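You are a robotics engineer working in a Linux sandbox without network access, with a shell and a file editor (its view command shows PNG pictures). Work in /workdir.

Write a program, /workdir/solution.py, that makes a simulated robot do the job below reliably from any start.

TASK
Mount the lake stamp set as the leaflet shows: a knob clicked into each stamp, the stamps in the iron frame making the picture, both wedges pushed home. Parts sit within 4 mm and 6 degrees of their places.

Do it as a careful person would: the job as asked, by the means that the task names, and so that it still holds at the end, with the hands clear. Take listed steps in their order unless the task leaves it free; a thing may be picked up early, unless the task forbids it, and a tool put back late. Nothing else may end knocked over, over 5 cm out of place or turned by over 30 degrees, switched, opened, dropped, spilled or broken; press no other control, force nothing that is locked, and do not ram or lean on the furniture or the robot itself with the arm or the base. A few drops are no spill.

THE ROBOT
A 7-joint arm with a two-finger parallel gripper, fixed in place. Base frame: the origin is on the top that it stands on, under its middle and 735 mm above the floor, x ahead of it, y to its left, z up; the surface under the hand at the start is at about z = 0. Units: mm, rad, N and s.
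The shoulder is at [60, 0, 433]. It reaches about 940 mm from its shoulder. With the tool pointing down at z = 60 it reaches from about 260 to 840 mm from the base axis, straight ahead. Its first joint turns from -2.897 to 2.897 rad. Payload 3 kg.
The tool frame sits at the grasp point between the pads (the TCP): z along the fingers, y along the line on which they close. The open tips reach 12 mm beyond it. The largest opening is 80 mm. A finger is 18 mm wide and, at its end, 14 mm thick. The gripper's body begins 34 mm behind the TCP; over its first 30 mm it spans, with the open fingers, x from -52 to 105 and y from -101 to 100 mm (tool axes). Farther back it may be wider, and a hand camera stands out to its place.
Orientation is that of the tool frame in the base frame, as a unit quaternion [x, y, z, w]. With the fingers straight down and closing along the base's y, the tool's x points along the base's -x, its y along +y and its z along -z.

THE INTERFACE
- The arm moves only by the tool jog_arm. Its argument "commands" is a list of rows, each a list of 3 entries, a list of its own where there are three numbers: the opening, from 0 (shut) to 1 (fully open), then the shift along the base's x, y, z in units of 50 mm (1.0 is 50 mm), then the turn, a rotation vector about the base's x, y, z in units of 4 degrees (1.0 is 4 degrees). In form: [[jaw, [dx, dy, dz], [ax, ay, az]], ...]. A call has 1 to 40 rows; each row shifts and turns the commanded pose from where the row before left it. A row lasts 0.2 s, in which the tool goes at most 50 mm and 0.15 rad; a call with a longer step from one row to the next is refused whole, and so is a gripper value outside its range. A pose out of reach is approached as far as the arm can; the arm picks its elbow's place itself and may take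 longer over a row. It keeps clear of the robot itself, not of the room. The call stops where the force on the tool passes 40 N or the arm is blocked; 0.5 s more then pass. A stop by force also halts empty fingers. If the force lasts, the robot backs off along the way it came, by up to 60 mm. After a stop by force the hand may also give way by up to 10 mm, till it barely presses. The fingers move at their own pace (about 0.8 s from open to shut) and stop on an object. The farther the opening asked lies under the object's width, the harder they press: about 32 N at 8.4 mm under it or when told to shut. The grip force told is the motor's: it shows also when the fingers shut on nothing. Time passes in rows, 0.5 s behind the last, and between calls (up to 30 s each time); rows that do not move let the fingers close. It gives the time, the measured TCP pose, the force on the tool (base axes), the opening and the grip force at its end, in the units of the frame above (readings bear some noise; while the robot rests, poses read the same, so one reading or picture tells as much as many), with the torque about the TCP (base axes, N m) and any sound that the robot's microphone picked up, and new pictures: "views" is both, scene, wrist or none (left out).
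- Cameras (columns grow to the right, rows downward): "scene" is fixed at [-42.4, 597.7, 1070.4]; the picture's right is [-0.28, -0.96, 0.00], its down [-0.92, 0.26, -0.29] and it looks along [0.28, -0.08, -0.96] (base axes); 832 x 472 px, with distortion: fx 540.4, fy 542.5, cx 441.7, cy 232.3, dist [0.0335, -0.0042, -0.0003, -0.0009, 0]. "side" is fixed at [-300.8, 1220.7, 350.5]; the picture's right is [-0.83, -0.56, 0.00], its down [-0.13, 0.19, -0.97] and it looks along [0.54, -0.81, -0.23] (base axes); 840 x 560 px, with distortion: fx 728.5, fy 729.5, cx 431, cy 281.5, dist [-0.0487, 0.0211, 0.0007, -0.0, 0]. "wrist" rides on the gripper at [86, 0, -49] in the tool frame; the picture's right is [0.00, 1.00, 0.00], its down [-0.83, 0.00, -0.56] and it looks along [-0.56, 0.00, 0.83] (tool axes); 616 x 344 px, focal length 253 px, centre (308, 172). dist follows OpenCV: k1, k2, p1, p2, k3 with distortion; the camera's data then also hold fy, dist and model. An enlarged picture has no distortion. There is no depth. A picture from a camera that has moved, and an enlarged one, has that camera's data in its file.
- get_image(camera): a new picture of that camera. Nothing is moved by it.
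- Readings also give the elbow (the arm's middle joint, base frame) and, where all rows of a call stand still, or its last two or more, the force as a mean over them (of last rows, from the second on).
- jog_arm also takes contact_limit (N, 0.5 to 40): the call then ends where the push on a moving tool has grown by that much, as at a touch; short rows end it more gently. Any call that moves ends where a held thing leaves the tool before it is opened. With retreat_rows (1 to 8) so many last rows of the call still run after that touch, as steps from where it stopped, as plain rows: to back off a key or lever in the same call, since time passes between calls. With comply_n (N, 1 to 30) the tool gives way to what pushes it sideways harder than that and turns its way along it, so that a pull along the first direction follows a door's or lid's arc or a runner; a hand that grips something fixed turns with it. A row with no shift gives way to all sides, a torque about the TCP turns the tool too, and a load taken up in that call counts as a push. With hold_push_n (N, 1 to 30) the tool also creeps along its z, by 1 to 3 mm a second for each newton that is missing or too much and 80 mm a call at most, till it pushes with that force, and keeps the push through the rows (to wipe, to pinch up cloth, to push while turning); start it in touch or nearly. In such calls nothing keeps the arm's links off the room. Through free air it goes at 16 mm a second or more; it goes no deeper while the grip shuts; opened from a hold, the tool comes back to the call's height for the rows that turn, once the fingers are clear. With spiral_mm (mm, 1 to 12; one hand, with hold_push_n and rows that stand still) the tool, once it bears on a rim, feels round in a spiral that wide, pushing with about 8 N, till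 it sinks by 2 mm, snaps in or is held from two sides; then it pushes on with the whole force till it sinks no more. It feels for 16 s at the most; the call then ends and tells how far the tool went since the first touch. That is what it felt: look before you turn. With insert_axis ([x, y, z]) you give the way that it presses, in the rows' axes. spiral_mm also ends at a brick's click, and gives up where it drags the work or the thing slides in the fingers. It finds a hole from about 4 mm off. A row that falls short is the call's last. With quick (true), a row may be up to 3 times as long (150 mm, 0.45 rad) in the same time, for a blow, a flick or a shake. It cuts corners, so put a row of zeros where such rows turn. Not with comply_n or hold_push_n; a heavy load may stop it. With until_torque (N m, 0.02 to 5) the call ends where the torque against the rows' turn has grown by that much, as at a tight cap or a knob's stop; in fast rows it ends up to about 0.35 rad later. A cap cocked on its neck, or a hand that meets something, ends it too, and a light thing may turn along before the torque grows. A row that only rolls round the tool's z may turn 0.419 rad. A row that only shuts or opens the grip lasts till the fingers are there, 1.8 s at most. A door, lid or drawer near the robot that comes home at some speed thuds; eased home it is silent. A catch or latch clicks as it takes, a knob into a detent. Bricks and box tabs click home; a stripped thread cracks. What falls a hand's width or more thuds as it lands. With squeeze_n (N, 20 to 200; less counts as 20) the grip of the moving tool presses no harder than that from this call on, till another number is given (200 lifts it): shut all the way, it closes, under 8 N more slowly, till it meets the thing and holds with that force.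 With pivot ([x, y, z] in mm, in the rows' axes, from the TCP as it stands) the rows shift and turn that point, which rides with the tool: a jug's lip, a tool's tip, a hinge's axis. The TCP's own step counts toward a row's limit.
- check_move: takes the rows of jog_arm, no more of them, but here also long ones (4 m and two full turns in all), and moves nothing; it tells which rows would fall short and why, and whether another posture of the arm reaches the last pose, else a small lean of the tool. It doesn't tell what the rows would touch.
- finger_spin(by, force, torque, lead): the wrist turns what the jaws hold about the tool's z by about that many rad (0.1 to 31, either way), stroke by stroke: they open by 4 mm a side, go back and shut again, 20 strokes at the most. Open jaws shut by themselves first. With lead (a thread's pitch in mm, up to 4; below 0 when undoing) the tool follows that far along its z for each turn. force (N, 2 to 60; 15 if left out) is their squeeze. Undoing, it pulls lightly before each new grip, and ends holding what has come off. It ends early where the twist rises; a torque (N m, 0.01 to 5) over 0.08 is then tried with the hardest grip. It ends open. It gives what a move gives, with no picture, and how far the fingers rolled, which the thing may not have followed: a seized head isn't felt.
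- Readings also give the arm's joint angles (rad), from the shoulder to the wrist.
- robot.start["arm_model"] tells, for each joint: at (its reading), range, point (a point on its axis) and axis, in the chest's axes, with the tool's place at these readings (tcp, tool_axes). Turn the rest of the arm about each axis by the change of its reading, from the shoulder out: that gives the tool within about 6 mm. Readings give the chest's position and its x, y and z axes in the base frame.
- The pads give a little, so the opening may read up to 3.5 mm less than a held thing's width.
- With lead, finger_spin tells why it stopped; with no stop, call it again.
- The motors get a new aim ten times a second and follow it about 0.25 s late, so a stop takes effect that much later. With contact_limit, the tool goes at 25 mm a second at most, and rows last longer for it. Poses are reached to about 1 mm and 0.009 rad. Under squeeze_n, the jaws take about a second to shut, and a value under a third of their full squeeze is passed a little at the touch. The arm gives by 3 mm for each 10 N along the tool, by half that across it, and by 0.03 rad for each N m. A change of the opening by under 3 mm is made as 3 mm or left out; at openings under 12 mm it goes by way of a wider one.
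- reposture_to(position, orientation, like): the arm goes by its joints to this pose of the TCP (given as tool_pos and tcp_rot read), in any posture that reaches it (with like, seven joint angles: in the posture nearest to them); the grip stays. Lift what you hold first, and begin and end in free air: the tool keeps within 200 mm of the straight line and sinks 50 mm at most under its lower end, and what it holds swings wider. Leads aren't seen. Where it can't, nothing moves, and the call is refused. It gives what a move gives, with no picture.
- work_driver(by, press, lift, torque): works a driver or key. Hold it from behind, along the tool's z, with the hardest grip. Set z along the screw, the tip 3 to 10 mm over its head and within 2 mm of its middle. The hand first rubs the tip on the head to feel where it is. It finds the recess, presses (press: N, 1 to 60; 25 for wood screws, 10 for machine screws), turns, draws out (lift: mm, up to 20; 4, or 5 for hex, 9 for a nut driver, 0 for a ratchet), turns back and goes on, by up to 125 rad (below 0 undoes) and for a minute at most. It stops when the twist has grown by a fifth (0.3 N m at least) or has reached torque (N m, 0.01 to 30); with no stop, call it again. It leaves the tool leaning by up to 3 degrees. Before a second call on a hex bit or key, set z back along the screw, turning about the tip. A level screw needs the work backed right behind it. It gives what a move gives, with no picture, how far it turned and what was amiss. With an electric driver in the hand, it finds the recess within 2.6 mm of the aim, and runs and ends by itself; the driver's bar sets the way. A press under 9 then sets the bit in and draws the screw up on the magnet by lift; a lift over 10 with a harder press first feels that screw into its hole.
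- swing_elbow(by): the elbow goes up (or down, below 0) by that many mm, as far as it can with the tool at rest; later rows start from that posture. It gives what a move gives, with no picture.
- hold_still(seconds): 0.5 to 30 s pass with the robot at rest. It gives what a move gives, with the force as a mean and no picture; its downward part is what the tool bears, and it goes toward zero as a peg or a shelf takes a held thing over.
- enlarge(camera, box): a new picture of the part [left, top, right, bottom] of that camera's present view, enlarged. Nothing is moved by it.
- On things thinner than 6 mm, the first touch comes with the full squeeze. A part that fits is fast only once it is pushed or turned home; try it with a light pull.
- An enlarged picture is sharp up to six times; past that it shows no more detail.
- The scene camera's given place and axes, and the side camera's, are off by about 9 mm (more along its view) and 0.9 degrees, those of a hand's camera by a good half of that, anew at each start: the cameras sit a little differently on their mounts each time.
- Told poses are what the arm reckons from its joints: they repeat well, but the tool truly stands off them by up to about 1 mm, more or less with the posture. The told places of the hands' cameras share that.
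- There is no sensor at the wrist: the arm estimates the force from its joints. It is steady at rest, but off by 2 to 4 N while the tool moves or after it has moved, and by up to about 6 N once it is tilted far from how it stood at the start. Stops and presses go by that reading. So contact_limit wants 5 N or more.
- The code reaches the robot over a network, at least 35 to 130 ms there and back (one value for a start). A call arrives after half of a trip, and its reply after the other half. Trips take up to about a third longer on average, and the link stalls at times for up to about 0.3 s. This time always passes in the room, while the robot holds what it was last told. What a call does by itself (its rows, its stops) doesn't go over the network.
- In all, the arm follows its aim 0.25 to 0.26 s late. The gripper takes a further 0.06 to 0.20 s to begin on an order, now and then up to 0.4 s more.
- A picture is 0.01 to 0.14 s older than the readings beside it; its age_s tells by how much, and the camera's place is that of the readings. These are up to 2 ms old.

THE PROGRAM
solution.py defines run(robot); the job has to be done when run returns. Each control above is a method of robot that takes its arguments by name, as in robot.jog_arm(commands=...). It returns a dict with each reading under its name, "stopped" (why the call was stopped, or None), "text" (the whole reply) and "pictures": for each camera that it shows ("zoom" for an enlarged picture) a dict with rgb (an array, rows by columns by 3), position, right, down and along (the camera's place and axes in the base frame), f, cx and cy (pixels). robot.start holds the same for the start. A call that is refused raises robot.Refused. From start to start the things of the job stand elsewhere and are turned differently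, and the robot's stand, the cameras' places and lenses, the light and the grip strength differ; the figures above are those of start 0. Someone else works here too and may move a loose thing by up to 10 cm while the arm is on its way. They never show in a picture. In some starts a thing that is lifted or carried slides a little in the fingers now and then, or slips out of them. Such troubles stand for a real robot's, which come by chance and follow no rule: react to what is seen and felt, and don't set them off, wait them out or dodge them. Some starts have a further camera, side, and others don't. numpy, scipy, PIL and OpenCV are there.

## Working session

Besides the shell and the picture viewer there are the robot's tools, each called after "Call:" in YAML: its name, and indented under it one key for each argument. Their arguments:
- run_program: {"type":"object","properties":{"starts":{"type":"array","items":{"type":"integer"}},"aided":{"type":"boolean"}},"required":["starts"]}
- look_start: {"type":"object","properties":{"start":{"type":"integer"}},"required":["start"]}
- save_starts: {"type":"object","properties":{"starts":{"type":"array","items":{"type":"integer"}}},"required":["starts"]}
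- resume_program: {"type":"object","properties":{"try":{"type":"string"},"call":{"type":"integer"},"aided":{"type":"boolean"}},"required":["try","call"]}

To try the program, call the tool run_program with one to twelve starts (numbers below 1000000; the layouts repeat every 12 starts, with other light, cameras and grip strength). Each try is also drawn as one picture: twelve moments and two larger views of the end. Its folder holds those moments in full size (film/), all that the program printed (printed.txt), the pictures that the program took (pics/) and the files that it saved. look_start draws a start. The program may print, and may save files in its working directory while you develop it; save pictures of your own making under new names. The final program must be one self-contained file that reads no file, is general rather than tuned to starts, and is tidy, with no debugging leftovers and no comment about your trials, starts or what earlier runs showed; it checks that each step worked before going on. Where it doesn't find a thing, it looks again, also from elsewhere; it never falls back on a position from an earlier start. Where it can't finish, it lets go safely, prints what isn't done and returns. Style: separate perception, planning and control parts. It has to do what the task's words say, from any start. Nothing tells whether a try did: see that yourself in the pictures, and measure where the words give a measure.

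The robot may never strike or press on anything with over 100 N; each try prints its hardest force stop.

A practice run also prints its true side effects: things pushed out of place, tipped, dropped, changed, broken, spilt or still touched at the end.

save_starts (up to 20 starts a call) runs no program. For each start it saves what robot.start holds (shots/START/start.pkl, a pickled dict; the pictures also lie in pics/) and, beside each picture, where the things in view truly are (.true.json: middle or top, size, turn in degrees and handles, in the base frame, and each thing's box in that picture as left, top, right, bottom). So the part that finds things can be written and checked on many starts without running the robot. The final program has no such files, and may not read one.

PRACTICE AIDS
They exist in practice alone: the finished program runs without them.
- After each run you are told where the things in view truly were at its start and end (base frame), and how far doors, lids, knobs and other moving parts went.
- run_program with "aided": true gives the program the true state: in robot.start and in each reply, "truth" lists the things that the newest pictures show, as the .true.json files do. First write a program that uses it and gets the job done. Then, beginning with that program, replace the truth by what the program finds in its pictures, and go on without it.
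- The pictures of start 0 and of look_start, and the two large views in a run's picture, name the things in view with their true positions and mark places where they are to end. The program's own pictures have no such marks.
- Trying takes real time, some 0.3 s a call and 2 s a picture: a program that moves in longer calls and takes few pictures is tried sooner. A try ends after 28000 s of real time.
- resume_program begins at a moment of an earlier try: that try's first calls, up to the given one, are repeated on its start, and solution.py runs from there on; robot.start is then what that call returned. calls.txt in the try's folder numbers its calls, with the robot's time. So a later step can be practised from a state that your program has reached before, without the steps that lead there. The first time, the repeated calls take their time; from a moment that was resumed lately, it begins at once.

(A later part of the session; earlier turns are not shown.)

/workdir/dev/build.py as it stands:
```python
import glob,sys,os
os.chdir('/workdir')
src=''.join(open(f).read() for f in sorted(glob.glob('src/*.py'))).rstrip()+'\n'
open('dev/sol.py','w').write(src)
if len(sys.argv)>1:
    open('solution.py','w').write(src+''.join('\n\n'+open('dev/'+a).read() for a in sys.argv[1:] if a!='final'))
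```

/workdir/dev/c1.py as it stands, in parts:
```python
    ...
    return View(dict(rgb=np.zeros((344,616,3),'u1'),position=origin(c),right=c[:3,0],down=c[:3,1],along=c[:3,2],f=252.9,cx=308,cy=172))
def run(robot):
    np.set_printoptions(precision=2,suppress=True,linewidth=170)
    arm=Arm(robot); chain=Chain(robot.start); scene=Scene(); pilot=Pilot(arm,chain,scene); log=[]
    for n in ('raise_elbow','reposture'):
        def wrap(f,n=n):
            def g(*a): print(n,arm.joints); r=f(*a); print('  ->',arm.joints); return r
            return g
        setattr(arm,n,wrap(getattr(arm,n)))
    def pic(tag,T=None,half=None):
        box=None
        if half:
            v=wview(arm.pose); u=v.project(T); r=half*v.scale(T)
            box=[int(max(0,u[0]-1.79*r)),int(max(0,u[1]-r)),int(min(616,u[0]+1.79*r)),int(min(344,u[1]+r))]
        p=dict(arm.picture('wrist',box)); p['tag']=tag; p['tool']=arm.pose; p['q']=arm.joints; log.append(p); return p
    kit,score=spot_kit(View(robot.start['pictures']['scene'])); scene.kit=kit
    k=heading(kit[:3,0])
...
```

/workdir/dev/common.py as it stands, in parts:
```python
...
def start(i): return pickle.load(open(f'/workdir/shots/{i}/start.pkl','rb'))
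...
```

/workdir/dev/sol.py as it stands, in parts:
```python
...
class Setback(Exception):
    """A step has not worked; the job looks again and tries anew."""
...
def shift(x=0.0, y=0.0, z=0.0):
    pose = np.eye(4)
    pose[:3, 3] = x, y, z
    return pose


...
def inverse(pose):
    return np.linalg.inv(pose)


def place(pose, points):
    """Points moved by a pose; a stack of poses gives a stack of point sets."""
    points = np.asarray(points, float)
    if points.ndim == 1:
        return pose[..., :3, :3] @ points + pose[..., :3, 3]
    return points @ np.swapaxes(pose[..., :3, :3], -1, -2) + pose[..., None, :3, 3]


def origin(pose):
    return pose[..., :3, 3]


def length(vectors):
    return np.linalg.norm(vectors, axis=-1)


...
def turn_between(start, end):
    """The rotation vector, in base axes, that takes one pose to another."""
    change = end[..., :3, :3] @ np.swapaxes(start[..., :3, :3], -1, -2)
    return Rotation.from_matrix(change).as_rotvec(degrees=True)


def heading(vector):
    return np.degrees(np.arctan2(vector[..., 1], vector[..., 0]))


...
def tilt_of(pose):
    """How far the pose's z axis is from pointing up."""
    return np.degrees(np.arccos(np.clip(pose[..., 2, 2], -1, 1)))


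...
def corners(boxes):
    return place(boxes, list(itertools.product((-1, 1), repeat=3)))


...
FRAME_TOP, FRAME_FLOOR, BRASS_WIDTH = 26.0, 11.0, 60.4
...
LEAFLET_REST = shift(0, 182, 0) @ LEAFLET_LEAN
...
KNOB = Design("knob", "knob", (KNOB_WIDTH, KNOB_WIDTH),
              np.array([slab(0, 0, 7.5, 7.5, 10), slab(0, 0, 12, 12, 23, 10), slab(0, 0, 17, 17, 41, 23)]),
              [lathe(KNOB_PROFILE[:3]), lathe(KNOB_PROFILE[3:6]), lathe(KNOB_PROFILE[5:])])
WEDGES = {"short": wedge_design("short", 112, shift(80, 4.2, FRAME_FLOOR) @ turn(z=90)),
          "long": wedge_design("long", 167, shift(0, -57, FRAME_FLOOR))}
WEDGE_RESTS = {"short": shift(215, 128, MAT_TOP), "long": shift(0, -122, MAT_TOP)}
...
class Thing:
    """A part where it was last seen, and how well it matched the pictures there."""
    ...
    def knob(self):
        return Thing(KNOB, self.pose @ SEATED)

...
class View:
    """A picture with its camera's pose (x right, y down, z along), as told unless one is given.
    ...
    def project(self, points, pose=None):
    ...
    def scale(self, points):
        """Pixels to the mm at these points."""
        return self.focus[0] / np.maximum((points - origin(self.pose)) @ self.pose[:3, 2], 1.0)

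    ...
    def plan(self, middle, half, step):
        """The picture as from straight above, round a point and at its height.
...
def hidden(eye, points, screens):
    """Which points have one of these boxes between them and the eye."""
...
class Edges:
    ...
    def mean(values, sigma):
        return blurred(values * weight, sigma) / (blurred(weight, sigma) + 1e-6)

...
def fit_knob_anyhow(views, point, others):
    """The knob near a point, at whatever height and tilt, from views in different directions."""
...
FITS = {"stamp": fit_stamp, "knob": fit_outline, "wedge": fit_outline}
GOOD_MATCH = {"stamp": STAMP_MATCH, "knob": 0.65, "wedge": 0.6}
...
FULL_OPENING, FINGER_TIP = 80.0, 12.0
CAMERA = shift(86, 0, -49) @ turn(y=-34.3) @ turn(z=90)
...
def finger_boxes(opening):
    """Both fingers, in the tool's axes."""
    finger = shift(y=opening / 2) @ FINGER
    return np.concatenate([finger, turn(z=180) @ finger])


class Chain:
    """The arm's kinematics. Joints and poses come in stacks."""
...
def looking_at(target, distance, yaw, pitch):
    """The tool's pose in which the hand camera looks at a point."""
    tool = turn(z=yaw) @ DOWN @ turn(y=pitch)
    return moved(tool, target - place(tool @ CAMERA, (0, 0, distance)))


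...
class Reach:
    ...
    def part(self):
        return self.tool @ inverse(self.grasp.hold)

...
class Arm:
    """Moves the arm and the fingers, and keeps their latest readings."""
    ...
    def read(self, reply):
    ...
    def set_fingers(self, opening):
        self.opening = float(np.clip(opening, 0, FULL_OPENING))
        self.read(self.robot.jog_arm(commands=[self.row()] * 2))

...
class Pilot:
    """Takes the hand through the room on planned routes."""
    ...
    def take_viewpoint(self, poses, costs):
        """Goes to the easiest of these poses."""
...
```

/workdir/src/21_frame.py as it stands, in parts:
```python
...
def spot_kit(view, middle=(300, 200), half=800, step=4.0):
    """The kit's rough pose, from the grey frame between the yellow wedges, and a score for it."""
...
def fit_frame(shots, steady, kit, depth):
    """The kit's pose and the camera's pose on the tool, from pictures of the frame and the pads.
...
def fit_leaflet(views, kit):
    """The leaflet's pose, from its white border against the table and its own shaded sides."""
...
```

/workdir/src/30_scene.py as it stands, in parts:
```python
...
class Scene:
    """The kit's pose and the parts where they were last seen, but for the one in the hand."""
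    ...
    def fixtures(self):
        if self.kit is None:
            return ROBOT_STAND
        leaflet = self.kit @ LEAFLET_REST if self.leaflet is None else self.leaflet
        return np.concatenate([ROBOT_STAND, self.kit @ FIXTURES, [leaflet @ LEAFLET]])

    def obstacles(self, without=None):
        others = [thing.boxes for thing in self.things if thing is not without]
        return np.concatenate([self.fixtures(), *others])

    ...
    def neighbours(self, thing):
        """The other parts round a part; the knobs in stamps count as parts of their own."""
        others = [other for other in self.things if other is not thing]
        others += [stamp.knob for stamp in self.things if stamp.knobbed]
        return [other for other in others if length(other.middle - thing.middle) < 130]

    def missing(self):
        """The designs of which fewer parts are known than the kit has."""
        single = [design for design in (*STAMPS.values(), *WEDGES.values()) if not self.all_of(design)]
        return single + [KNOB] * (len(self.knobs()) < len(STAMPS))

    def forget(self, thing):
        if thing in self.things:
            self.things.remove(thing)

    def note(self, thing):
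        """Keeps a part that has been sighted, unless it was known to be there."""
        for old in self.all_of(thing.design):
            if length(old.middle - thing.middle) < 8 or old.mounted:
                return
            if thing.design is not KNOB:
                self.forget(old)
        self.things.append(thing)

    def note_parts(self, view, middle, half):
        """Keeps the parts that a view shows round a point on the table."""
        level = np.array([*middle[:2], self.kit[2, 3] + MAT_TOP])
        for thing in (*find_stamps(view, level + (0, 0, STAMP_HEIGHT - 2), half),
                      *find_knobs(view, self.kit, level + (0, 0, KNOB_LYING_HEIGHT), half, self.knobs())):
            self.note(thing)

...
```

```bash
cd /workdir; python3 - <<'E'
def sub(f,a,b,cnt=1):
    s=open(f).read(); assert a in s,(f,a); open(f,'w').write(s.replace(a,b) if cnt==0 else s.replace(a,b,cnt))
sub('src/30_scene.py','''        leaflet = self.kit @ LEAFLET_REST if self.leaflet is None else self.leaflet
''','''        leaflet = self.kit @ LEAFLET_REST @ np.diag([2, 1, 1, 1]) if self.leaflet is None else self.leaflet
''')
sub('src/30_scene.py','< 8 or old.mounted','< 11 or old.mounted')
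open('src/64_eyes.py','w').write('''

class Eyes:
    """Takes the hand's camera to where it is needed, and keeps the scene up to date."""

    STATIONS = [(-320, 70), (0, 70), (320, 70), (320, -210), (0, -210), (-320, -210)]
    FURTHER = [(-160, 110), (160, 110), (-160, -90), (160, -90), (-470, 170), (470, 170), (-470, -100),
               (470, -100), (-300, -370), (0, -370), (-330, 260), (330, 260)]

    def __init__(self, arm, pilot, scene):
        self.arm, self.pilot, self.scene = arm, pilot, scene
        self.camera = CAMERA

    def picture(self, target, half):
        """The wrist picture, enlarged to reach this far round a point."""
        whole = View(self.arm.robot.start["pictures"]["wrist"], self.arm.pose @ self.camera)
        reach = whole.size * min(0.5, half * whole.scale(target) / whole.size[1])
        middle = np.clip(whole.project(target), reach, whole.size - reach)
        return self.arm.picture(box=[int(edge) for edge in (*(middle - reach), *(middle + reach))])

    def view(self, thing=None, half=None):
        """What the hand's camera shows: all of it, or enlarged round a part."""
        if thing is None:
            picture = self.arm.picture()
        else:
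            picture = self.picture(thing.middle, half or max(40, 0.55 * thing.design.size[0] + 12))
        screens = [self.arm.pose @ finger_boxes(self.arm.width), self.scene.fixtures()]
        return View(picture, self.arm.pose @ self.camera, np.concatenate(screens))

    def aim(self, points, distance, obstacles, earlier=()):
        """Brings the camera to where it sees these points, from another side than earlier views."""
        target, kit_yaw = np.mean(points, axis=0), heading(self.scene.kit[:3, 0])
        stances = list(itertools.product(range(0, 360, 30), (-10, 5, 20, 35, 50)))
        poses = np.array([looking_at(target, distance, kit_yaw + yaw, pitch) for yaw, pitch in stances])
        cameras = poses @ CAMERA
        costs = np.array([abs(pitch - 15) / 40 for _, pitch in stances])
        costs += [4 * hidden(origin(camera), points, obstacles).mean() for camera in cameras]
        for view in earlier:
            costs += 3 * (cameras[:, :3, 2] @ view.pose[:3, 2] > np.cos(np.radians(32)))
        self.pilot.take_viewpoint(poses, costs)

    def overview(self, spot, earlier=()):
        """A wide view round a point of the kit's plan."""
        area = [(spot[0] + x, spot[1] + y, 25) for x in (-60, 0, 60) for y in (-60, 0, 60)]
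        self.arm.set_fingers(FULL_OPENING)
        self.aim(place(self.scene.kit, area), 340, self.scene.fixtures(), earlier)
        return self.view()

    def find_kit(self):
        """Spots the kit from above, then measures it and the hand camera's mount from close by."""
        kit, score = spot_kit(View(self.arm.picture("scene")))
        if score < 0.45:
            raise Setback("the iron frame is not in sight")
        self.scene.kit, top, shots, wholes = kit, place(kit, (0, 0, FRAME_TOP)), [], []
        self.arm.set_fingers(FULL_OPENING)
        for yaw, pitch, distance in ((90, 34, 260), (90, 0, 200), (180, 5, 230), (270, 0, 200),
                                     (0, 5, 230), (90, 30, 170)):
            yaws = heading(kit[:3, 0]) + yaw + np.array([0, -20, 20])
            self.pilot.take_viewpoint([looking_at(top, distance, yaw, pitch) for yaw in yaws], [0, 0.5, 0.5])
            shots.append((self.picture(top, 115), self.arm.pose))
            wholes.append(self.arm.picture())
        steady = dict(wholes[0], rgb=np.median([picture["rgb"] for picture in wholes], axis=0))
        fits = [fit_frame(shots, steady, kit, depth) for depth in (-16, -8, 0, 8, 16)]
        kit, camera, share = max(fits, key=lambda fit: fit[2])
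        if share < 0.72:
            raise Setback("the iron frame's edges are not clear")
        self.scene.kit, self.camera = kit, camera
        self.scene.leaflet = fit_leaflet([self.overview((x, 130)) for x in (-230, 0, 230)], kit)
        self.scene.things = [Thing(WEDGES[name], kit @ rest) for name, rest in WEDGE_RESTS.items()]
        return True

    def search(self, near=None):
        """Looks for the missing parts, first round a point, and inspects what it finds."""
        spots = list(self.STATIONS)
        if near is not None:
            first = place(inverse(self.scene.kit), near)[:2]
            spots = [tuple(first)] + sorted(spots, key=lambda spot: length(spot - first))
        earlier = {}
        for spot in spots + self.FURTHER + spots:
            if not self.scene.missing():
                self.inspect_new()
            if not self.scene.missing():
                return
            try:
                earlier[spot] = [self.overview(spot, earlier.get(spot, ()))]
            except Setback:
                continue
            self.scene.note_parts(earlier[spot][0], place(self.scene.kit, (*spot, 0)), 240)
        self.inspect_new()

    def inspect_new(self):
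        """Inspects the parts that were only sighted, the nearest first."""
        while new := [thing for thing in self.scene.things if not thing.inspected]:
            self.inspect(min(new, key=lambda thing: length(thing.middle - origin(self.arm.pose))))

    def inspect(self, thing):
        """Measures a part from two sides; it is forgotten if it isn't there."""
        views, points = [], corners(thing.pose @ thing.design.boxes).reshape(-1, 3)
        points = thing.middle + 0.6 * (points - thing.middle) + (0, 0, 4)
        for _ in range(2):
            self.aim(points, 170, self.scene.obstacles(thing), views)
            views.append(self.view(thing))
        kind, others = thing.design.kind, self.scene.neighbours(thing)
        found = FITS[kind](views, thing, (6, 6, 4, 12, 12, 12), shift(*thing.middle), others)
        if thing.design is KNOB and found.match < 0.8:
            found = max(found, fit_knob_anyhow(views, thing.middle, others), key=lambda knob: knob.match)
        self.accept(thing, found)

    def accept(self, thing, found):
        thing.pose, thing.inspected = found.pose, found.match > GOOD_MATCH[thing.design.kind]
        if not thing.inspected:
            self.scene.forget(thing)
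        return thing.inspected

    def check(self, thing, held=None):
        """Measures a part once more from where the hand is, at the height and tilt known."""
        others = self.scene.neighbours(thing) + [held] * (held is not None)
        spread, axes = (3, 3, 0.3, 0.7, 0.7, 4), shift(*thing.middle)
        if not self.accept(thing, FITS[thing.design.kind]([self.view(thing)], thing, spread, axes, others)):
            raise Setback(f"the {thing.design.name} {thing.design.kind} is not where it was")

    def check_held(self, thing):
        """Measures how a part sits between the fingers."""
        kind, twist = thing.design.kind, 3 if thing.design is KNOB else 0.7
        others = [other for other in self.scene.neighbours(thing) if other.design.kind == kind != "stamp"]
        found = FITS[kind]([self.view(thing)], thing, (4, 0.3, 4, twist, 10, twist), self.arm.pose, others)
        if found.match < GOOD_MATCH[kind]:
            raise Setback(f"the {kind} sits badly in the fingers")
        thing.pose = found.pose
''')
open('src/80_job.py','w').write('')
open('dev/hook.py','w').write('''import pickle,time,builtins
np.set_printoptions(precision=1,suppress=True,linewidth=200)
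LOG=[]; OUT=[]; STATE={'t':0,'truth':[],'calls':0}
def note(*a):
    OUT.append('%4d %6.1f '%(STATE['calls'],STATE['t'])+' '.join(str(x) for x in a))
class Spy:
    def __init__(s,r): s._r=r; s.start=r.start; s.Refused=r.Refused
    def __getattr__(s,n):
        f=getattr(s._r,n)
        def g(**k):
            r=f(**k); STATE['calls']+=1
            if isinstance(r,dict):
                STATE['t']=r.get('t',STATE['t'])
                if r.get('truth') and r.get('pictures'): STATE['truth']=r['truth']
                if r.get('stopped') or r.get('heard'): note('  !',n,r.get('stopped'),'heard',r.get('heard'),'f',r.get('ft_force'),'w',r.get('gripper_width'))
            return r
        return g
def spy_fit(kind,f):
    def g(views,guess,spread,axes=None,others=()):
        r=f(views,guess,spread,axes,others); import sys
        who=sys._getframe(1).f_code.co_name; tr=[t for t in STATE['truth'] if guess.design.name in t['name']]
        t=min(tr,key=lambda t:length(t['centre']-r.middle)) if tr else None
        ok=t is not None and (kind!='knob' or length(t['centre']-r.middle)<12)
        note('  fit',who,guess.design.name,'m%.2f'%r.match,'at',place(inverse(SC[0].kit),r.middle),'tilt %.1f'%tilt_of(r.pose),'moved',r.middle-guess.middle,'%.1f'%length(turn_between(guess.pose,r.pose)),*(['err',r.middle-t['centre']] if ok else []),'#%d'%len(LOG))
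        LOG.append(dict(who=who,name=guess.design.name,guess=guess.pose,pose=r.pose,match=r.match,spread=spread,axes=axes,others=[(o.design.name,o.pose) for o in others],truth=t,
            views=[dict(jpg=cv2.imencode('.jpg',v.rgb.astype('u1'),[1,95,cv2.IMWRITE_JPEG_SAMPLING_FACTOR,cv2.IMWRITE_JPEG_SAMPLING_FACTOR_444])[1],pose=v.pose,screens=v.screens.astype('f4'),f=v.focus[0],cx=v.centre[0]+.5,cy=v.centre[1]+.5) for v in views]))
        return r
    return g
for _k in FITS: FITS[_k]=spy_fit(_k,FITS[_k])
SC=[]
_si=Scene.__init__
def _init(s): _si(s); SC.append(s)
Scene.__init__=_init
def dump_scene(name='scene.pkl'):
    s=SC[0]; pickle.dump(dict(kit=s.kit,leaflet=s.leaflet,things=[(t.design.name,t.pose,t.inspected,t.mounted,t.knobbed) for t in s.things]),open(name,'wb'))
def spy_call(cls,n,show=None):
    f=getattr(cls,n)
    def g(s,*a,**k):
        note(n,*[x.design.name if isinstance(x,Thing) else x.name if isinstance(x,Design) else 'cost %.1f open %.1f tilt %.0f'%(x.cost,x.opening,180-tilt_of(x.tool)) if isinstance(x,Reach) else '' for x in a])
        try: r=f(s,*a,**k)
        except Setback as e: note('  SETBACK in',n,e); raise
        if show: note('  ',n,'->',show(s,r))
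        return r
    setattr(cls,n,g)
def finish():
    dump_scene('end.pkl'); pickle.dump(LOG,open('fits.pkl','wb')); open('notes.txt','w').write('\\n'.join(OUT)+'\\n')
''')
open('dev/c2.py','w').write('''def run(robot):
    robot=Spy(robot); arm=Arm(robot); chain=Chain(robot.start); scene=Scene(); pilot=Pilot(arm,chain,scene); eyes=Eyes(arm,pilot,scene)
    spy_call(Eyes,'overview')
    try:
        eyes.find_kit(); note('leaflet',origin(inverse(scene.kit)@scene.leaflet)); eyes.search(); dump_scene()
        print(len(scene.things),[d.name for d in scene.missing()],STATE['calls'])
    finally: finish()
''')
E
python3 dev/build.py hook.py c2.py; python3 -c "import solution"
```

```text
(no output)
```

Call:
run_program:
  starts: [0,13,14,15,16,17,6,19,20,21,22,23]
  aided: true

```text
start 0: the program ran to its end; ended at 264 s after 191 calls; force stops 0; side effects: none; picture: runs/012_start0/film.png
truly, at the start (base frame, mm): treetop stamp middle [364.0, 776.0, 15.0], turned 49.0 degrees; cloud stamp middle [166.0, 756.0, 16.0], turned -42.0 degrees; bird stamp middle [185.0, 150.0, 16.0], turned 180.0 degrees; trunk stamp middle [312.0, 258.0, 16.0], turned -32.0 degrees; hillside stamp middle [112.0, 424.0, 13.0], turned -103.0 degrees; peak stamp middle [264.0, 780.0, 14.0], turned -95.0 degrees; ripple stamp middle [270.0, 160.0, 16.0], turned 180.0 degrees; shore stamp middle [80.0, 325.0, 10.0], turned -97.0 degrees; bay stamp middle [274.0, 712.0, 16.0], turned -104.0 degrees; short wedge middle [433.0, 215.0, 39.0], turned -90.0 degrees; long wedge middle [183.0, 430.0, 39.0], turned -90.0 degrees; stamp knob middle [343.0, 605.0, 13.0], turned -81.0 degrees; stamp knob middle [411.0, 492.0, 13.0], turned 18.0 degrees; stamp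 knob middle [405.0, 645.0, 13.0], turned -1.0 degrees; stamp knob middle [446.0, 434.0, 13.0], turned -146.0 degrees; stamp knob middle [261.0, 646.0, 13.0], turned -157.0 degrees
truly, at the end (base frame, mm): treetop stamp middle [364.0, 776.0, 15.0], turned 49.0 degrees; cloud stamp middle [166.0, 756.0, 16.0], turned -42.0 degrees; bird stamp middle [185.0, 150.0, 16.0], turned 180.0 degrees; trunk stamp middle [312.0, 258.0, 16.0], turned -32.0 degrees; hillside stamp middle [112.0, 424.0, 13.0], turned -103.0 degrees; peak stamp middle [264.0, 780.0, 14.0], turned -95.0 degrees; ripple stamp middle [270.0, 160.0, 16.0], turned 180.0 degrees; shore stamp middle [80.0, 325.0, 10.0], turned -97.0 degrees; bay stamp middle [274.0, 712.0, 16.0], turned -104.0 degrees; short wedge middle [433.0, 215.0, 39.0], turned -90.0 degrees; long wedge middle [183.0, 430.0, 39.0], turned -90.0 degrees; stamp knob middle [343.0, 605.0, 13.0], turned -81.0 degrees; stamp knob middle [411.0, 492.0, 13.0], turned 18.0 degrees; stamp knob middle [405.0, 645.0, 13.0], turned -1.0 degrees; stamp knob middle [446.0, 434.0, 13.0], turned -146.0 degrees; stamp knob middle [261.0, 646.0, 13.0], turned -157.0 degrees
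20 [] 191

start 13: the program ran to its end; ended at 279 s after 192 calls; force stops 0; side effects: none; picture: runs/012_start13/film.png
truly, at the start (base frame, mm): treetop stamp middle [430.0, 483.0, 16.0], turned 144.0 degrees; cloud stamp middle [124.0, 682.0, 13.0], turned -172.0 degrees; bird stamp middle [185.0, 150.0, 16.0], turned 180.0 degrees; trunk stamp middle [296.0, 241.0, 16.0], turned 150.0 degrees; hillside stamp middle [137.0, 590.0, 16.0], turned -101.0 degrees; peak stamp middle [325.0, 654.0, 16.0], turned 78.0 degrees; ripple stamp middle [270.0, 160.0, 16.0], turned 180.0 degrees; shore stamp middle [144.0, 272.0, 16.0], turned 93.0 degrees; bay stamp middle [348.0, 573.0, 16.0], turned 29.0 degrees; short wedge middle [433.0, 215.0, 39.0], turned -90.0 degrees; long wedge middle [183.0, 430.0, 39.0], turned -90.0 degrees; stamp knob middle [395.0, 690.0, 13.0], turned -60.0 degrees; stamp knob middle [314.0, 704.0, 13.0], turned -146.0 degrees; stamp knob middle [276.0, 569.0, 13.0], turned 18.0 degrees; stamp knob middle [354.0, 771.0, 12.0], turned 3.0 degrees; stamp knob middle [403.0, 626.0, 13.0], turned 120.0 degrees
truly, at the end (base frame, mm): treetop stamp middle [430.0, 483.0, 16.0], turned 144.0 degrees; cloud stamp middle [124.0, 682.0, 13.0], turned -172.0 degrees; bird stamp middle [185.0, 150.0, 16.0], turned 180.0 degrees; trunk stamp middle [296.0, 241.0, 16.0], turned 150.0 degrees; hillside stamp middle [137.0, 590.0, 16.0], turned -101.0 degrees; peak stamp middle [325.0, 654.0, 16.0], turned 78.0 degrees; ripple stamp middle [270.0, 160.0, 16.0], turned 180.0 degrees; shore stamp middle [144.0, 272.0, 16.0], turned 93.0 degrees; bay stamp middle [348.0, 573.0, 16.0], turned 29.0 degrees; short wedge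 middle [433.0, 215.0, 39.0], turned -90.0 degrees; long wedge middle [183.0, 430.0, 39.0], turned -90.0 degrees; stamp knob middle [395.0, 690.0, 13.0], turned -60.0 degrees; stamp knob middle [314.0, 704.0, 13.0], turned -146.0 degrees; stamp knob middle [276.0, 569.0, 13.0], turned 18.0 degrees; stamp knob middle [354.0, 771.0, 12.0], turned 3.0 degrees; stamp knob middle [403.0, 626.0, 13.0], turned 120.0 degrees
20 [] 192

start 14: the program ran to its end; ended at 311 s after 194 calls; force stops 0; side effects: none; picture: runs/012_start14/film.png
truly, at the start (base frame, mm): treetop stamp middle [333.0, 681.0, 15.0], turned 132.0 degrees; cloud stamp middle [244.0, 600.0, 16.0], turned 6.0 degrees; bird stamp middle [185.0, 50.0, 16.0], turned -180.0 degrees; trunk stamp middle [268.0, 145.0, 16.0], turned -126.0 degrees; hillside stamp middle [119.0, 484.0, 14.0], turned 52.0 degrees; peak stamp middle [339.0, 537.0, 16.0], turned 119.0 degrees; ripple stamp middle [270.0, 60.0, 16.0], turned -180.0 degrees; shore stamp middle [186.0, 200.0, 16.0], turned 174.0 degrees; bay stamp middle [261.0, 529.0, 16.0], turned 15.0 degrees; short wedge middle [433.0, 115.0, 39.0], turned -90.0 degrees; long wedge middle [183.0, 330.0, 39.0], turned -90.0 degrees; stamp knob middle [312.0, 612.0, 13.0], turned 45.0 degrees; stamp knob middle [456.0, 630.0, 13.0], turned 134.0 degrees; stamp knob middle [434.0, 302.0, 13.0], turned 45.0 degrees; stamp knob middle [455.0, 521.0, 13.0], turned 141.0 degrees; stamp knob middle [365.0, 603.0, 13.0], turned 136.0 degrees
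truly, at the end (base frame, mm): treetop stamp middle [333.0, 681.0, 15.0], turned 132.0 degrees; cloud stamp middle [244.0, 600.0, 16.0], turned 6.0 degrees; bird stamp middle [185.0, 50.0, 16.0], turned -180.0 degrees; trunk stamp middle [268.0, 145.0, 16.0], turned -126.0 degrees; hillside stamp middle [119.0, 484.0, 14.0], turned 52.0 degrees; peak stamp middle [339.0, 537.0, 16.0], turned 119.0 degrees; ripple stamp middle [270.0, 60.0, 16.0], turned -180.0 degrees; shore stamp middle [186.0, 200.0, 16.0], turned 174.0 degrees; bay stamp middle [261.0, 529.0, 16.0], turned 15.0 degrees; short wedge middle [433.0, 115.0, 39.0], turned -90.0 degrees; long wedge middle [183.0, 330.0, 39.0], turned -90.0 degrees; stamp knob middle [312.0, 612.0, 13.0], turned 45.0 degrees; stamp knob middle [456.0, 630.0, 13.0], turned 134.0 degrees; stamp knob middle [434.0, 302.0, 13.0], turned 45.0 degrees; stamp knob middle [455.0, 521.0, 13.0], turned 141.0 degrees; stamp knob middle [365.0, 603.0, 13.0], turned 136.0 degrees
20 [] 194

start 15: the program ran to its end; ended at 290 s after 192 calls; force stops 0; side effects: none; picture: runs/012_start15/film.png
truly, at the start (base frame, mm): treetop stamp middle [294.0, 716.0, 16.0], turned -8.0 degrees; cloud stamp middle [174.0, 775.0, 15.0], turned -12.0 degrees; bird stamp middle [185.0, 150.0, 16.0], turned -180.0 degrees; trunk stamp middle [270.0, 260.0, 16.0], turned -82.0 degrees; hillside stamp middle [118.0, 453.0, 13.0], turned 83.0 degrees; peak stamp middle [265.0, 615.0, 16.0], turned -176.0 degrees; ripple stamp middle [270.0, 160.0, 16.0], turned -180.0 degrees; shore stamp middle [46.0, 247.0, 10.0], turned 73.0 degrees; bay stamp middle [435.0, 481.0, 16.0], turned -103.0 degrees; short wedge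 middle [433.0, 215.0, 39.0], turned -90.0 degrees; long wedge middle [183.0, 430.0, 39.0], turned -90.0 degrees; stamp knob middle [456.0, 581.0, 13.0], turned -47.0 degrees; stamp knob middle [361.0, 747.0, 13.0], turned 161.0 degrees; stamp knob middle [342.0, 549.0, 13.0], turned 10.0 degrees; stamp knob middle [401.0, 640.0, 13.0], turned -62.0 degrees; stamp knob middle [342.0, 595.0, 13.0], turned -168.0 degrees
truly, at the end (base frame, mm): treetop stamp middle [294.0, 716.0, 16.0], turned -8.0 degrees; cloud stamp middle [174.0, 775.0, 15.0], turned -12.0 degrees; bird stamp middle [185.0, 150.0, 16.0], turned -180.0 degrees; trunk stamp middle [270.0, 260.0, 16.0], turned -82.0 degrees; hillside stamp middle [118.0, 453.0, 13.0], turned 83.0 degrees; peak stamp middle [265.0, 615.0, 16.0], turned -176.0 degrees; ripple stamp middle [270.0, 160.0, 16.0], turned -180.0 degrees; shore stamp middle [46.0, 247.0, 10.0], turned 73.0 degrees; bay stamp middle [435.0, 481.0, 16.0], turned -103.0 degrees; short wedge middle [433.0, 215.0, 39.0], turned -90.0 degrees; long wedge middle [183.0, 430.0, 39.0], turned -90.0 degrees; stamp knob middle [456.0, 581.0, 13.0], turned -47.0 degrees; stamp knob middle [361.0, 747.0, 13.0], turned 161.0 degrees; stamp knob middle [342.0, 549.0, 13.0], turned 10.0 degrees; stamp knob middle [401.0, 640.0, 13.0], turned -62.0 degrees; stamp knob middle [342.0, 595.0, 13.0], turned -168.0 degrees
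20 [] 192

start 16: the program ran to its end; ended at 303 s after 185 calls; force stops 0; side effects: none; picture: runs/012_start16/film.png
truly, at the start (base frame, mm): treetop stamp middle [215.0, 755.0, 16.0], turned -90.0 degrees; cloud stamp middle [69.0, 761.0, 13.0], turned 123.0 degrees; bird stamp middle [152.0, 279.0, 16.0], turned -16.0 degrees; trunk stamp middle [389.0, 147.0, 16.0], turned -103.0 degrees; hillside stamp middle [155.0, 634.0, 16.0], turned -86.0 degrees; peak stamp middle [300.0, 691.0, 16.0], turned 12.0 degrees; ripple stamp middle [220.0, 210.0, 16.0], turned -180.0 degrees; shore stamp middle [71.0, 298.0, 14.0], turned -54.0 degrees; bay stamp middle [275.0, 791.0, 16.0], turned -71.0 degrees; short wedge middle [383.0, 265.0, 39.0], turned -90.0 degrees; long wedge middle [133.0, 480.0, 39.0], turned -90.0 degrees; stamp knob middle [236.0, 692.0, 13.0], turned -100.0 degrees; stamp knob middle [261.0, 597.0, 13.0], turned 18.0 degrees; stamp knob middle [346.0, 752.0, 13.0], turned -85.0 degrees; stamp knob middle [365.0, 532.0, 13.0], turned -68.0 degrees; stamp knob middle [351.0, 708.0, 13.0], turned -49.0 degrees
truly, at the end (base frame, mm): treetop stamp middle [215.0, 755.0, 16.0], turned -90.0 degrees; cloud stamp middle [69.0, 761.0, 13.0], turned 123.0 degrees; bird stamp middle [152.0, 279.0, 16.0], turned -16.0 degrees; trunk stamp middle [389.0, 147.0, 16.0], turned -103.0 degrees; hillside stamp middle [155.0, 634.0, 16.0], turned -86.0 degrees; peak stamp middle [300.0, 691.0, 16.0], turned 12.0 degrees; ripple stamp middle [220.0, 210.0, 16.0], turned -180.0 degrees; shore stamp middle [71.0, 298.0, 14.0], turned -54.0 degrees; bay stamp middle [275.0, 791.0, 16.0], turned -71.0 degrees; short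 wedge middle [383.0, 265.0, 39.0], turned -90.0 degrees; long wedge middle [133.0, 480.0, 39.0], turned -90.0 degrees; stamp knob middle [236.0, 692.0, 13.0], turned -100.0 degrees; stamp knob middle [261.0, 597.0, 13.0], turned 18.0 degrees; stamp knob middle [346.0, 752.0, 13.0], turned -85.0 degrees; stamp knob middle [365.0, 532.0, 13.0], turned -68.0 degrees; stamp knob middle [351.0, 708.0, 13.0], turned -49.0 degrees
20 [] 185

start 17: the program ran to its end; ended at 312 s after 208 calls; force stops 0; side effects: none; picture: runs/012_start17/film.png
truly, at the start (base frame, mm): treetop stamp middle [686.0, 311.0, 16.0], turned -135.0 degrees; cloud stamp middle [736.0, 486.0, 10.0], turned 138.0 degrees; bird stamp middle [345.0, -10.0, 16.0], turned -163.0 degrees; trunk stamp middle [369.0, -267.0, 13.0], turned -44.0 degrees; hillside stamp middle [574.0, 262.0, 16.0], turned -128.0 degrees; peak stamp middle [697.0, 138.0, 16.0], turned 121.0 degrees; ripple stamp middle [304.0, -78.0, 16.0], turned 135.0 degrees; shore stamp middle [291.0, 87.0, 16.0], turned -31.0 degrees; bay stamp middle [775.0, 288.0, 16.0], turned -172.0 degrees; short wedge middle [458.0, -154.0, 39.0], turned -135.0 degrees; long wedge middle [433.0, 175.0, 39.0], turned -135.0 degrees; stamp knob middle [650.0, 177.0, 13.0], turned -96.0 degrees; stamp knob middle [723.0, 76.0, 13.0], turned 90.0 degrees; stamp knob middle [614.0, 33.0, 13.0], turned -155.0 degrees; stamp knob middle [640.0, 76.0, 13.0], turned -164.0 degrees; stamp knob middle [560.0, -40.0, 13.0], turned 74.0 degrees
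truly, at the end (base frame, mm): treetop stamp middle [686.0, 311.0, 16.0], turned -135.0 degrees; cloud stamp middle [736.0, 486.0, 10.0], turned 138.0 degrees; bird stamp middle [259.0, -18.0, 16.0], turned -159.0 degrees; trunk stamp middle [369.0, -267.0, 13.0], turned -44.0 degrees; hillside stamp middle [574.0, 262.0, 16.0], turned -128.0 degrees; peak stamp middle [697.0, 138.0, 16.0], turned 121.0 degrees; ripple stamp middle [304.0, -78.0, 16.0], turned 135.0 degrees; shore stamp middle [291.0, 87.0, 16.0], turned -31.0 degrees; bay stamp middle [775.0, 288.0, 16.0], turned -172.0 degrees; short wedge middle [458.0, -154.0, 39.0], turned -135.0 degrees; long wedge middle [433.0, 175.0, 39.0], turned -135.0 degrees; stamp knob middle [650.0, 177.0, 13.0], turned -96.0 degrees; stamp knob middle [723.0, 76.0, 13.0], turned 90.0 degrees; stamp knob middle [614.0, 33.0, 13.0], turned -155.0 degrees; stamp knob middle [640.0, 76.0, 13.0], turned -164.0 degrees; stamp knob middle [560.0, -40.0, 13.0], turned 74.0 degrees
20 [] 208

start 6: the program ran to its end; ended at 274 s after 186 calls; force stops 0; side effects: none; picture: runs/012_start6/film.png
truly, at the start (base frame, mm): treetop stamp middle [743.0, 341.0, 16.0], turned -134.0 degrees; cloud stamp middle [586.0, 356.0, 16.0], turned -64.0 degrees; bird stamp middle [237.0, -25.0, 16.0], turned 135.0 degrees; trunk stamp middle [413.0, -35.0, 16.0], turned 45.0 degrees; hillside stamp middle [349.0, 233.0, 10.0], turned -62.0 degrees; peak stamp middle [778.0, 286.0, 16.0], turned 125.0 degrees; ripple stamp middle [304.0, -78.0, 16.0], turned 135.0 degrees; shore stamp middle [296.0, 57.0, 16.0], turned 172.0 degrees; bay stamp middle [660.0, 184.0, 16.0], turned 151.0 degrees; short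 wedge middle [458.0, -154.0, 39.0], turned -135.0 degrees; long wedge middle [433.0, 175.0, 39.0], turned -135.0 degrees; stamp knob middle [644.0, 265.0, 13.0], turned 151.0 degrees; stamp knob middle [728.0, 232.0, 13.0], turned -141.0 degrees; stamp knob middle [628.0, 60.0, 13.0], turned 164.0 degrees; stamp knob middle [520.0, -56.0, 13.0], turned -5.0 degrees; stamp knob middle [606.0, -19.0, 13.0], turned -66.0 degrees
truly, at the end (base frame, mm): treetop stamp middle [743.0, 341.0, 16.0], turned -134.0 degrees; cloud stamp middle [586.0, 356.0, 16.0], turned -64.0 degrees; bird stamp middle [237.0, -25.0, 16.0], turned 135.0 degrees; trunk stamp middle [413.0, -35.0, 16.0], turned 45.0 degrees; hillside stamp middle [349.0, 233.0, 10.0], turned -62.0 degrees; peak stamp middle [778.0, 286.0, 16.0], turned 125.0 degrees; ripple stamp middle [304.0, -78.0, 16.0], turned 135.0 degrees; shore stamp middle [296.0, 57.0, 16.0], turned 172.0 degrees; bay stamp middle [660.0, 184.0, 16.0], turned 151.0 degrees; short wedge middle [458.0, -154.0, 39.0], turned -135.0 degrees; long wedge middle [433.0, 175.0, 39.0], turned -135.0 degrees; stamp knob middle [644.0, 265.0, 13.0], turned 151.0 degrees; stamp knob middle [728.0, 232.0, 13.0], turned -141.0 degrees; stamp knob middle [628.0, 60.0, 13.0], turned 164.0 degrees; stamp knob middle [520.0, -56.0, 13.0], turned -5.0 degrees; stamp knob middle [606.0, -19.0, 13.0], turned -66.0 degrees
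20 [] 186

start 19: the program ran to its end; ended at 287 s after 193 calls; force stops 0; side effects: none; picture: runs/012_start19/film.png
truly, at the start (base frame, mm): treetop stamp middle [265.0, 705.0, 16.0], turned -90.0 degrees; cloud stamp middle [24.0, 724.0, 10.0], turned -156.0 degrees; bird stamp middle [185.0, 150.0, 16.0], turned -180.0 degrees; trunk stamp middle [296.0, 290.0, 16.0], turned -170.0 degrees; hillside stamp middle [52.0, 535.0, 10.0], turned -139.0 degrees; peak stamp middle [336.0, 679.0, 16.0], turned -109.0 degrees; ripple stamp middle [270.0, 160.0, 16.0], turned -180.0 degrees; shore stamp middle [161.0, 294.0, 16.0], turned 28.0 degrees; bay stamp middle [434.0, 499.0, 16.0], turned -97.0 degrees; short wedge middle [433.0, 215.0, 39.0], turned -90.0 degrees; long wedge middle [183.0, 430.0, 39.0], turned -90.0 degrees; stamp knob middle [267.0, 596.0, 13.0], turned -83.0 degrees; stamp knob middle [400.0, 582.0, 13.0], turned -80.0 degrees; stamp knob middle [398.0, 549.0, 14.0], turned 8.0 degrees; stamp knob middle [308.0, 574.0, 13.0], turned -107.0 degrees; stamp knob middle [343.0, 777.0, 11.0], turned 128.0 degrees
truly, at the end (base frame, mm): treetop stamp middle [265.0, 705.0, 16.0], turned -90.0 degrees; cloud stamp middle [24.0, 724.0, 10.0], turned -156.0 degrees; bird stamp middle [185.0, 150.0, 16.0], turned -180.0 degrees; trunk stamp middle [296.0, 290.0, 16.0], turned -170.0 degrees; hillside stamp middle [52.0, 535.0, 10.0], turned -139.0 degrees; peak stamp middle [336.0, 679.0, 16.0], turned -109.0 degrees; ripple stamp middle [270.0, 160.0, 16.0], turned -180.0 degrees; shore stamp middle [161.0, 294.0, 16.0], turned 28.0 degrees; bay stamp middle [434.0, 499.0, 16.0], turned -97.0 degrees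; short wedge middle [433.0, 215.0, 39.0], turned -90.0 degrees; long wedge middle [183.0, 430.0, 39.0], turned -90.0 degrees; stamp knob middle [267.0, 596.0, 13.0], turned -83.0 degrees; stamp knob middle [400.0, 582.0, 13.0], turned -80.0 degrees; stamp knob middle [398.0, 549.0, 14.0], turned 8.0 degrees; stamp knob middle [308.0, 574.0, 13.0], turned -107.0 degrees; stamp knob middle [343.0, 777.0, 11.0], turned 128.0 degrees
20 [] 193

start 20: the program ran to its end; ended at 272 s after 182 calls; force stops 0; side effects: none; picture: runs/012_start20/film.png
truly, at the start (base frame, mm): treetop stamp middle [646.0, 253.0, 16.0], turned -18.0 degrees; cloud stamp middle [533.0, 432.0, 10.0], turned -24.0 degrees; bird stamp middle [237.0, -25.0, 16.0], turned 135.0 degrees; trunk stamp middle [375.0, -7.0, 16.0], turned -127.0 degrees; hillside stamp middle [346.0, 267.0, 10.0], turned 176.0 degrees; peak stamp middle [808.0, 275.0, 16.0], turned 38.0 degrees; ripple stamp middle [198.0, 85.0, 10.0], turned -129.0 degrees; shore stamp middle [334.0, 63.0, 16.0], turned -86.0 degrees; bay stamp middle [740.0, 259.0, 16.0], turned -124.0 degrees; short wedge middle [458.0, -154.0, 39.0], turned -135.0 degrees; long wedge middle [433.0, 175.0, 39.0], turned -135.0 degrees; stamp knob middle [705.0, 177.0, 13.0], turned 71.0 degrees; stamp knob middle [662.0, 166.0, 13.0], turned 9.0 degrees; stamp knob middle [534.0, -38.0, 13.0], turned -39.0 degrees; stamp knob middle [580.0, 203.0, 13.0], turned -56.0 degrees; stamp knob middle [850.0, 112.0, 8.0], turned 132.0 degrees
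truly, at the end (base frame, mm): treetop stamp middle [646.0, 253.0, 16.0], turned -18.0 degrees; cloud stamp middle [533.0, 432.0, 10.0], turned -24.0 degrees; bird stamp middle [237.0, -25.0, 16.0], turned 135.0 degrees; trunk stamp middle [375.0, -7.0, 16.0], turned -127.0 degrees; hillside stamp middle [346.0, 267.0, 10.0], turned 176.0 degrees; peak stamp middle [808.0, 275.0, 16.0], turned 38.0 degrees; ripple stamp middle [198.0, 85.0, 10.0], turned -129.0 degrees; shore stamp middle [334.0, 63.0, 16.0], turned -86.0 degrees; bay stamp middle [740.0, 259.0, 16.0], turned -124.0 degrees; short wedge middle [458.0, -154.0, 39.0], turned -135.0 degrees; long wedge middle [433.0, 175.0, 39.0], turned -135.0 degrees; stamp knob middle [705.0, 177.0, 13.0], turned 71.0 degrees; stamp knob middle [662.0, 166.0, 13.0], turned 9.0 degrees; stamp knob middle [534.0, -38.0, 13.0], turned -39.0 degrees; stamp knob middle [580.0, 203.0, 13.0], turned -56.0 degrees; stamp knob middle [850.0, 112.0, 8.0], turned 132.0 degrees
20 [] 182

start 21: the program ran to its end; ended at 295 s after 183 calls; force stops 0; side effects: none; picture: runs/012_start21/film.png
truly, at the start (base frame, mm): treetop stamp middle [215.0, 705.0, 16.0], turned -90.0 degrees; cloud stamp middle [98.0, 735.0, 16.0], turned 87.0 degrees; bird stamp middle [116.0, 232.0, 16.0], turned 4.0 degrees; trunk stamp middle [220.0, 260.0, 16.0], turned -82.0 degrees; hillside stamp middle [38.0, 507.0, 10.0], turned -32.0 degrees; peak stamp middle [331.0, 702.0, 16.0], turned -175.0 degrees; ripple stamp middle [220.0, 160.0, 16.0], turned -180.0 degrees; shore stamp middle [77.0, 323.0, 14.0], turned -74.0 degrees; bay stamp middle [298.0, 611.0, 16.0], turned -38.0 degrees; short wedge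 middle [383.0, 215.0, 39.0], turned -90.0 degrees; long wedge middle [133.0, 430.0, 39.0], turned -90.0 degrees; stamp knob middle [218.0, 558.0, 13.0], turned -114.0 degrees; stamp knob middle [317.0, 789.0, 8.0], turned 85.0 degrees; stamp knob middle [352.0, 386.0, 13.0], turned -110.0 degrees; stamp knob middle [375.0, 504.0, 13.0], turned -5.0 degrees; stamp knob middle [423.0, 668.0, 11.0], turned -32.0 degrees
truly, at the end (base frame, mm): treetop stamp middle [215.0, 705.0, 16.0], turned -90.0 degrees; cloud stamp middle [98.0, 735.0, 16.0], turned 87.0 degrees; bird stamp middle [116.0, 232.0, 16.0], turned 4.0 degrees; trunk stamp middle [220.0, 260.0, 16.0], turned -82.0 degrees; hillside stamp middle [38.0, 507.0, 10.0], turned -32.0 degrees; peak stamp middle [331.0, 702.0, 16.0], turned -175.0 degrees; ripple stamp middle [220.0, 160.0, 16.0], turned -180.0 degrees; shore stamp middle [77.0, 323.0, 14.0], turned -74.0 degrees; bay stamp middle [298.0, 611.0, 16.0], turned -38.0 degrees; short wedge middle [383.0, 215.0, 39.0], turned -90.0 degrees; long wedge middle [133.0, 430.0, 39.0], turned -90.0 degrees; stamp knob middle [218.0, 558.0, 13.0], turned -114.0 degrees; stamp knob middle [317.0, 789.0, 8.0], turned 85.0 degrees; stamp knob middle [352.0, 386.0, 13.0], turned -110.0 degrees; stamp knob middle [375.0, 504.0, 13.0], turned -5.0 degrees; stamp knob middle [423.0, 668.0, 11.0], turned -32.0 degrees
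20 [] 183

start 22: the program ran to its end; ended at 249 s after 172 calls; force stops 0; side effects: none; picture: runs/012_start22/film.png
truly, at the start (base frame, mm): treetop stamp middle [760.0, 300.0, 16.0], turned -62.0 degrees; cloud stamp middle [656.0, 442.0, 15.0], turned 146.0 degrees; bird stamp middle [237.0, -25.0, 16.0], turned 135.0 degrees; trunk stamp middle [373.0, -23.0, 16.0], turned 72.0 degrees; hillside stamp middle [368.0, 204.0, 14.0], turned -177.0 degrees; peak stamp middle [647.0, 33.0, 16.0], turned 48.0 degrees; ripple stamp middle [304.0, -78.0, 16.0], turned 135.0 degrees; shore stamp middle [258.0, 179.0, 10.0], turned 98.0 degrees; bay stamp middle [624.0, 197.0, 16.0], turned 102.0 degrees; short wedge middle [458.0, -154.0, 39.0], turned -135.0 degrees; long wedge middle [433.0, 175.0, 39.0], turned -135.0 degrees; stamp knob middle [615.0, -6.0, 13.0], turned -50.0 degrees; stamp knob middle [729.0, 177.0, 13.0], turned 95.0 degrees; stamp knob middle [687.0, 207.0, 13.0], turned -168.0 degrees; stamp knob middle [663.0, 130.0, 13.0], turned 41.0 degrees; stamp knob middle [670.0, 290.0, 13.0], turned 95.0 degrees
truly, at the end (base frame, mm): treetop stamp middle [760.0, 300.0, 16.0], turned -62.0 degrees; cloud stamp middle [656.0, 442.0, 15.0], turned 146.0 degrees; bird stamp middle [237.0, -25.0, 16.0], turned 135.0 degrees; trunk stamp middle [373.0, -23.0, 16.0], turned 72.0 degrees; hillside stamp middle [368.0, 204.0, 14.0], turned -177.0 degrees; peak stamp middle [647.0, 33.0, 16.0], turned 48.0 degrees; ripple stamp middle [304.0, -78.0, 16.0], turned 135.0 degrees; shore stamp middle [258.0, 179.0, 10.0], turned 98.0 degrees; bay stamp middle [624.0, 197.0, 16.0], turned 102.0 degrees; short wedge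 middle [458.0, -154.0, 39.0], turned -135.0 degrees; long wedge middle [433.0, 175.0, 39.0], turned -135.0 degrees; stamp knob middle [615.0, -6.0, 13.0], turned -50.0 degrees; stamp knob middle [729.0, 177.0, 13.0], turned 95.0 degrees; stamp knob middle [687.0, 207.0, 13.0], turned -168.0 degrees; stamp knob middle [663.0, 130.0, 13.0], turned 41.0 degrees; stamp knob middle [670.0, 290.0, 13.0], turned 95.0 degrees
20 [] 172

start 23: the program ran to its end; ended at 290 s after 187 calls; force stops 0; side effects: none; picture: runs/012_start23/film.png
truly, at the start (base frame, mm): treetop stamp middle [702.0, 327.0, 16.0], turned -156.0 degrees; cloud stamp middle [602.0, 413.0, 15.0], turned 131.0 degrees; bird stamp middle [237.0, -25.0, 16.0], turned 135.0 degrees; trunk stamp middle [378.0, -33.0, 16.0], turned -179.0 degrees; hillside stamp middle [346.0, 186.0, 13.0], turned 60.0 degrees; peak stamp middle [743.0, 221.0, 16.0], turned -25.0 degrees; ripple stamp middle [304.0, -78.0, 16.0], turned 135.0 degrees; shore stamp middle [276.0, 73.0, 16.0], turned 49.0 degrees; bay stamp middle [615.0, 11.0, 16.0], turned 81.0 degrees; short wedge middle [458.0, -154.0, 39.0], turned -135.0 degrees; long wedge middle [433.0, 175.0, 39.0], turned -135.0 degrees; stamp knob middle [636.0, 200.0, 13.0], turned -48.0 degrees; stamp knob middle [719.0, 272.0, 13.0], turned -151.0 degrees; stamp knob middle [761.0, 304.0, 13.0], turned 134.0 degrees; stamp knob middle [687.0, 163.0, 13.0], turned -56.0 degrees; stamp knob middle [543.0, -28.0, 13.0], turned -153.0 degrees
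truly, at the end (base frame, mm): treetop stamp middle [702.0, 327.0, 16.0], turned -156.0 degrees; cloud stamp middle [602.0, 413.0, 15.0], turned 131.0 degrees; bird stamp middle [237.0, -25.0, 16.0], turned 135.0 degrees; trunk stamp middle [378.0, -33.0, 16.0], turned -179.0 degrees; hillside stamp middle [346.0, 186.0, 13.0], turned 60.0 degrees; peak stamp middle [743.0, 221.0, 16.0], turned -25.0 degrees; ripple stamp middle [304.0, -78.0, 16.0], turned 135.0 degrees; shore stamp middle [276.0, 73.0, 16.0], turned 49.0 degrees; bay stamp middle [615.0, 11.0, 16.0], turned 81.0 degrees; short wedge middle [458.0, -154.0, 39.0], turned -135.0 degrees; long wedge middle [433.0, 175.0, 39.0], turned -135.0 degrees; stamp knob middle [636.0, 200.0, 13.0], turned -48.0 degrees; stamp knob middle [719.0, 272.0, 13.0], turned -151.0 degrees; stamp knob middle [761.0, 304.0, 13.0], turned 134.0 degrees; stamp knob middle [687.0, 163.0, 13.0], turned -56.0 degrees; stamp knob middle [543.0, -28.0, 13.0], turned -153.0 degrees
20 [] 187
```

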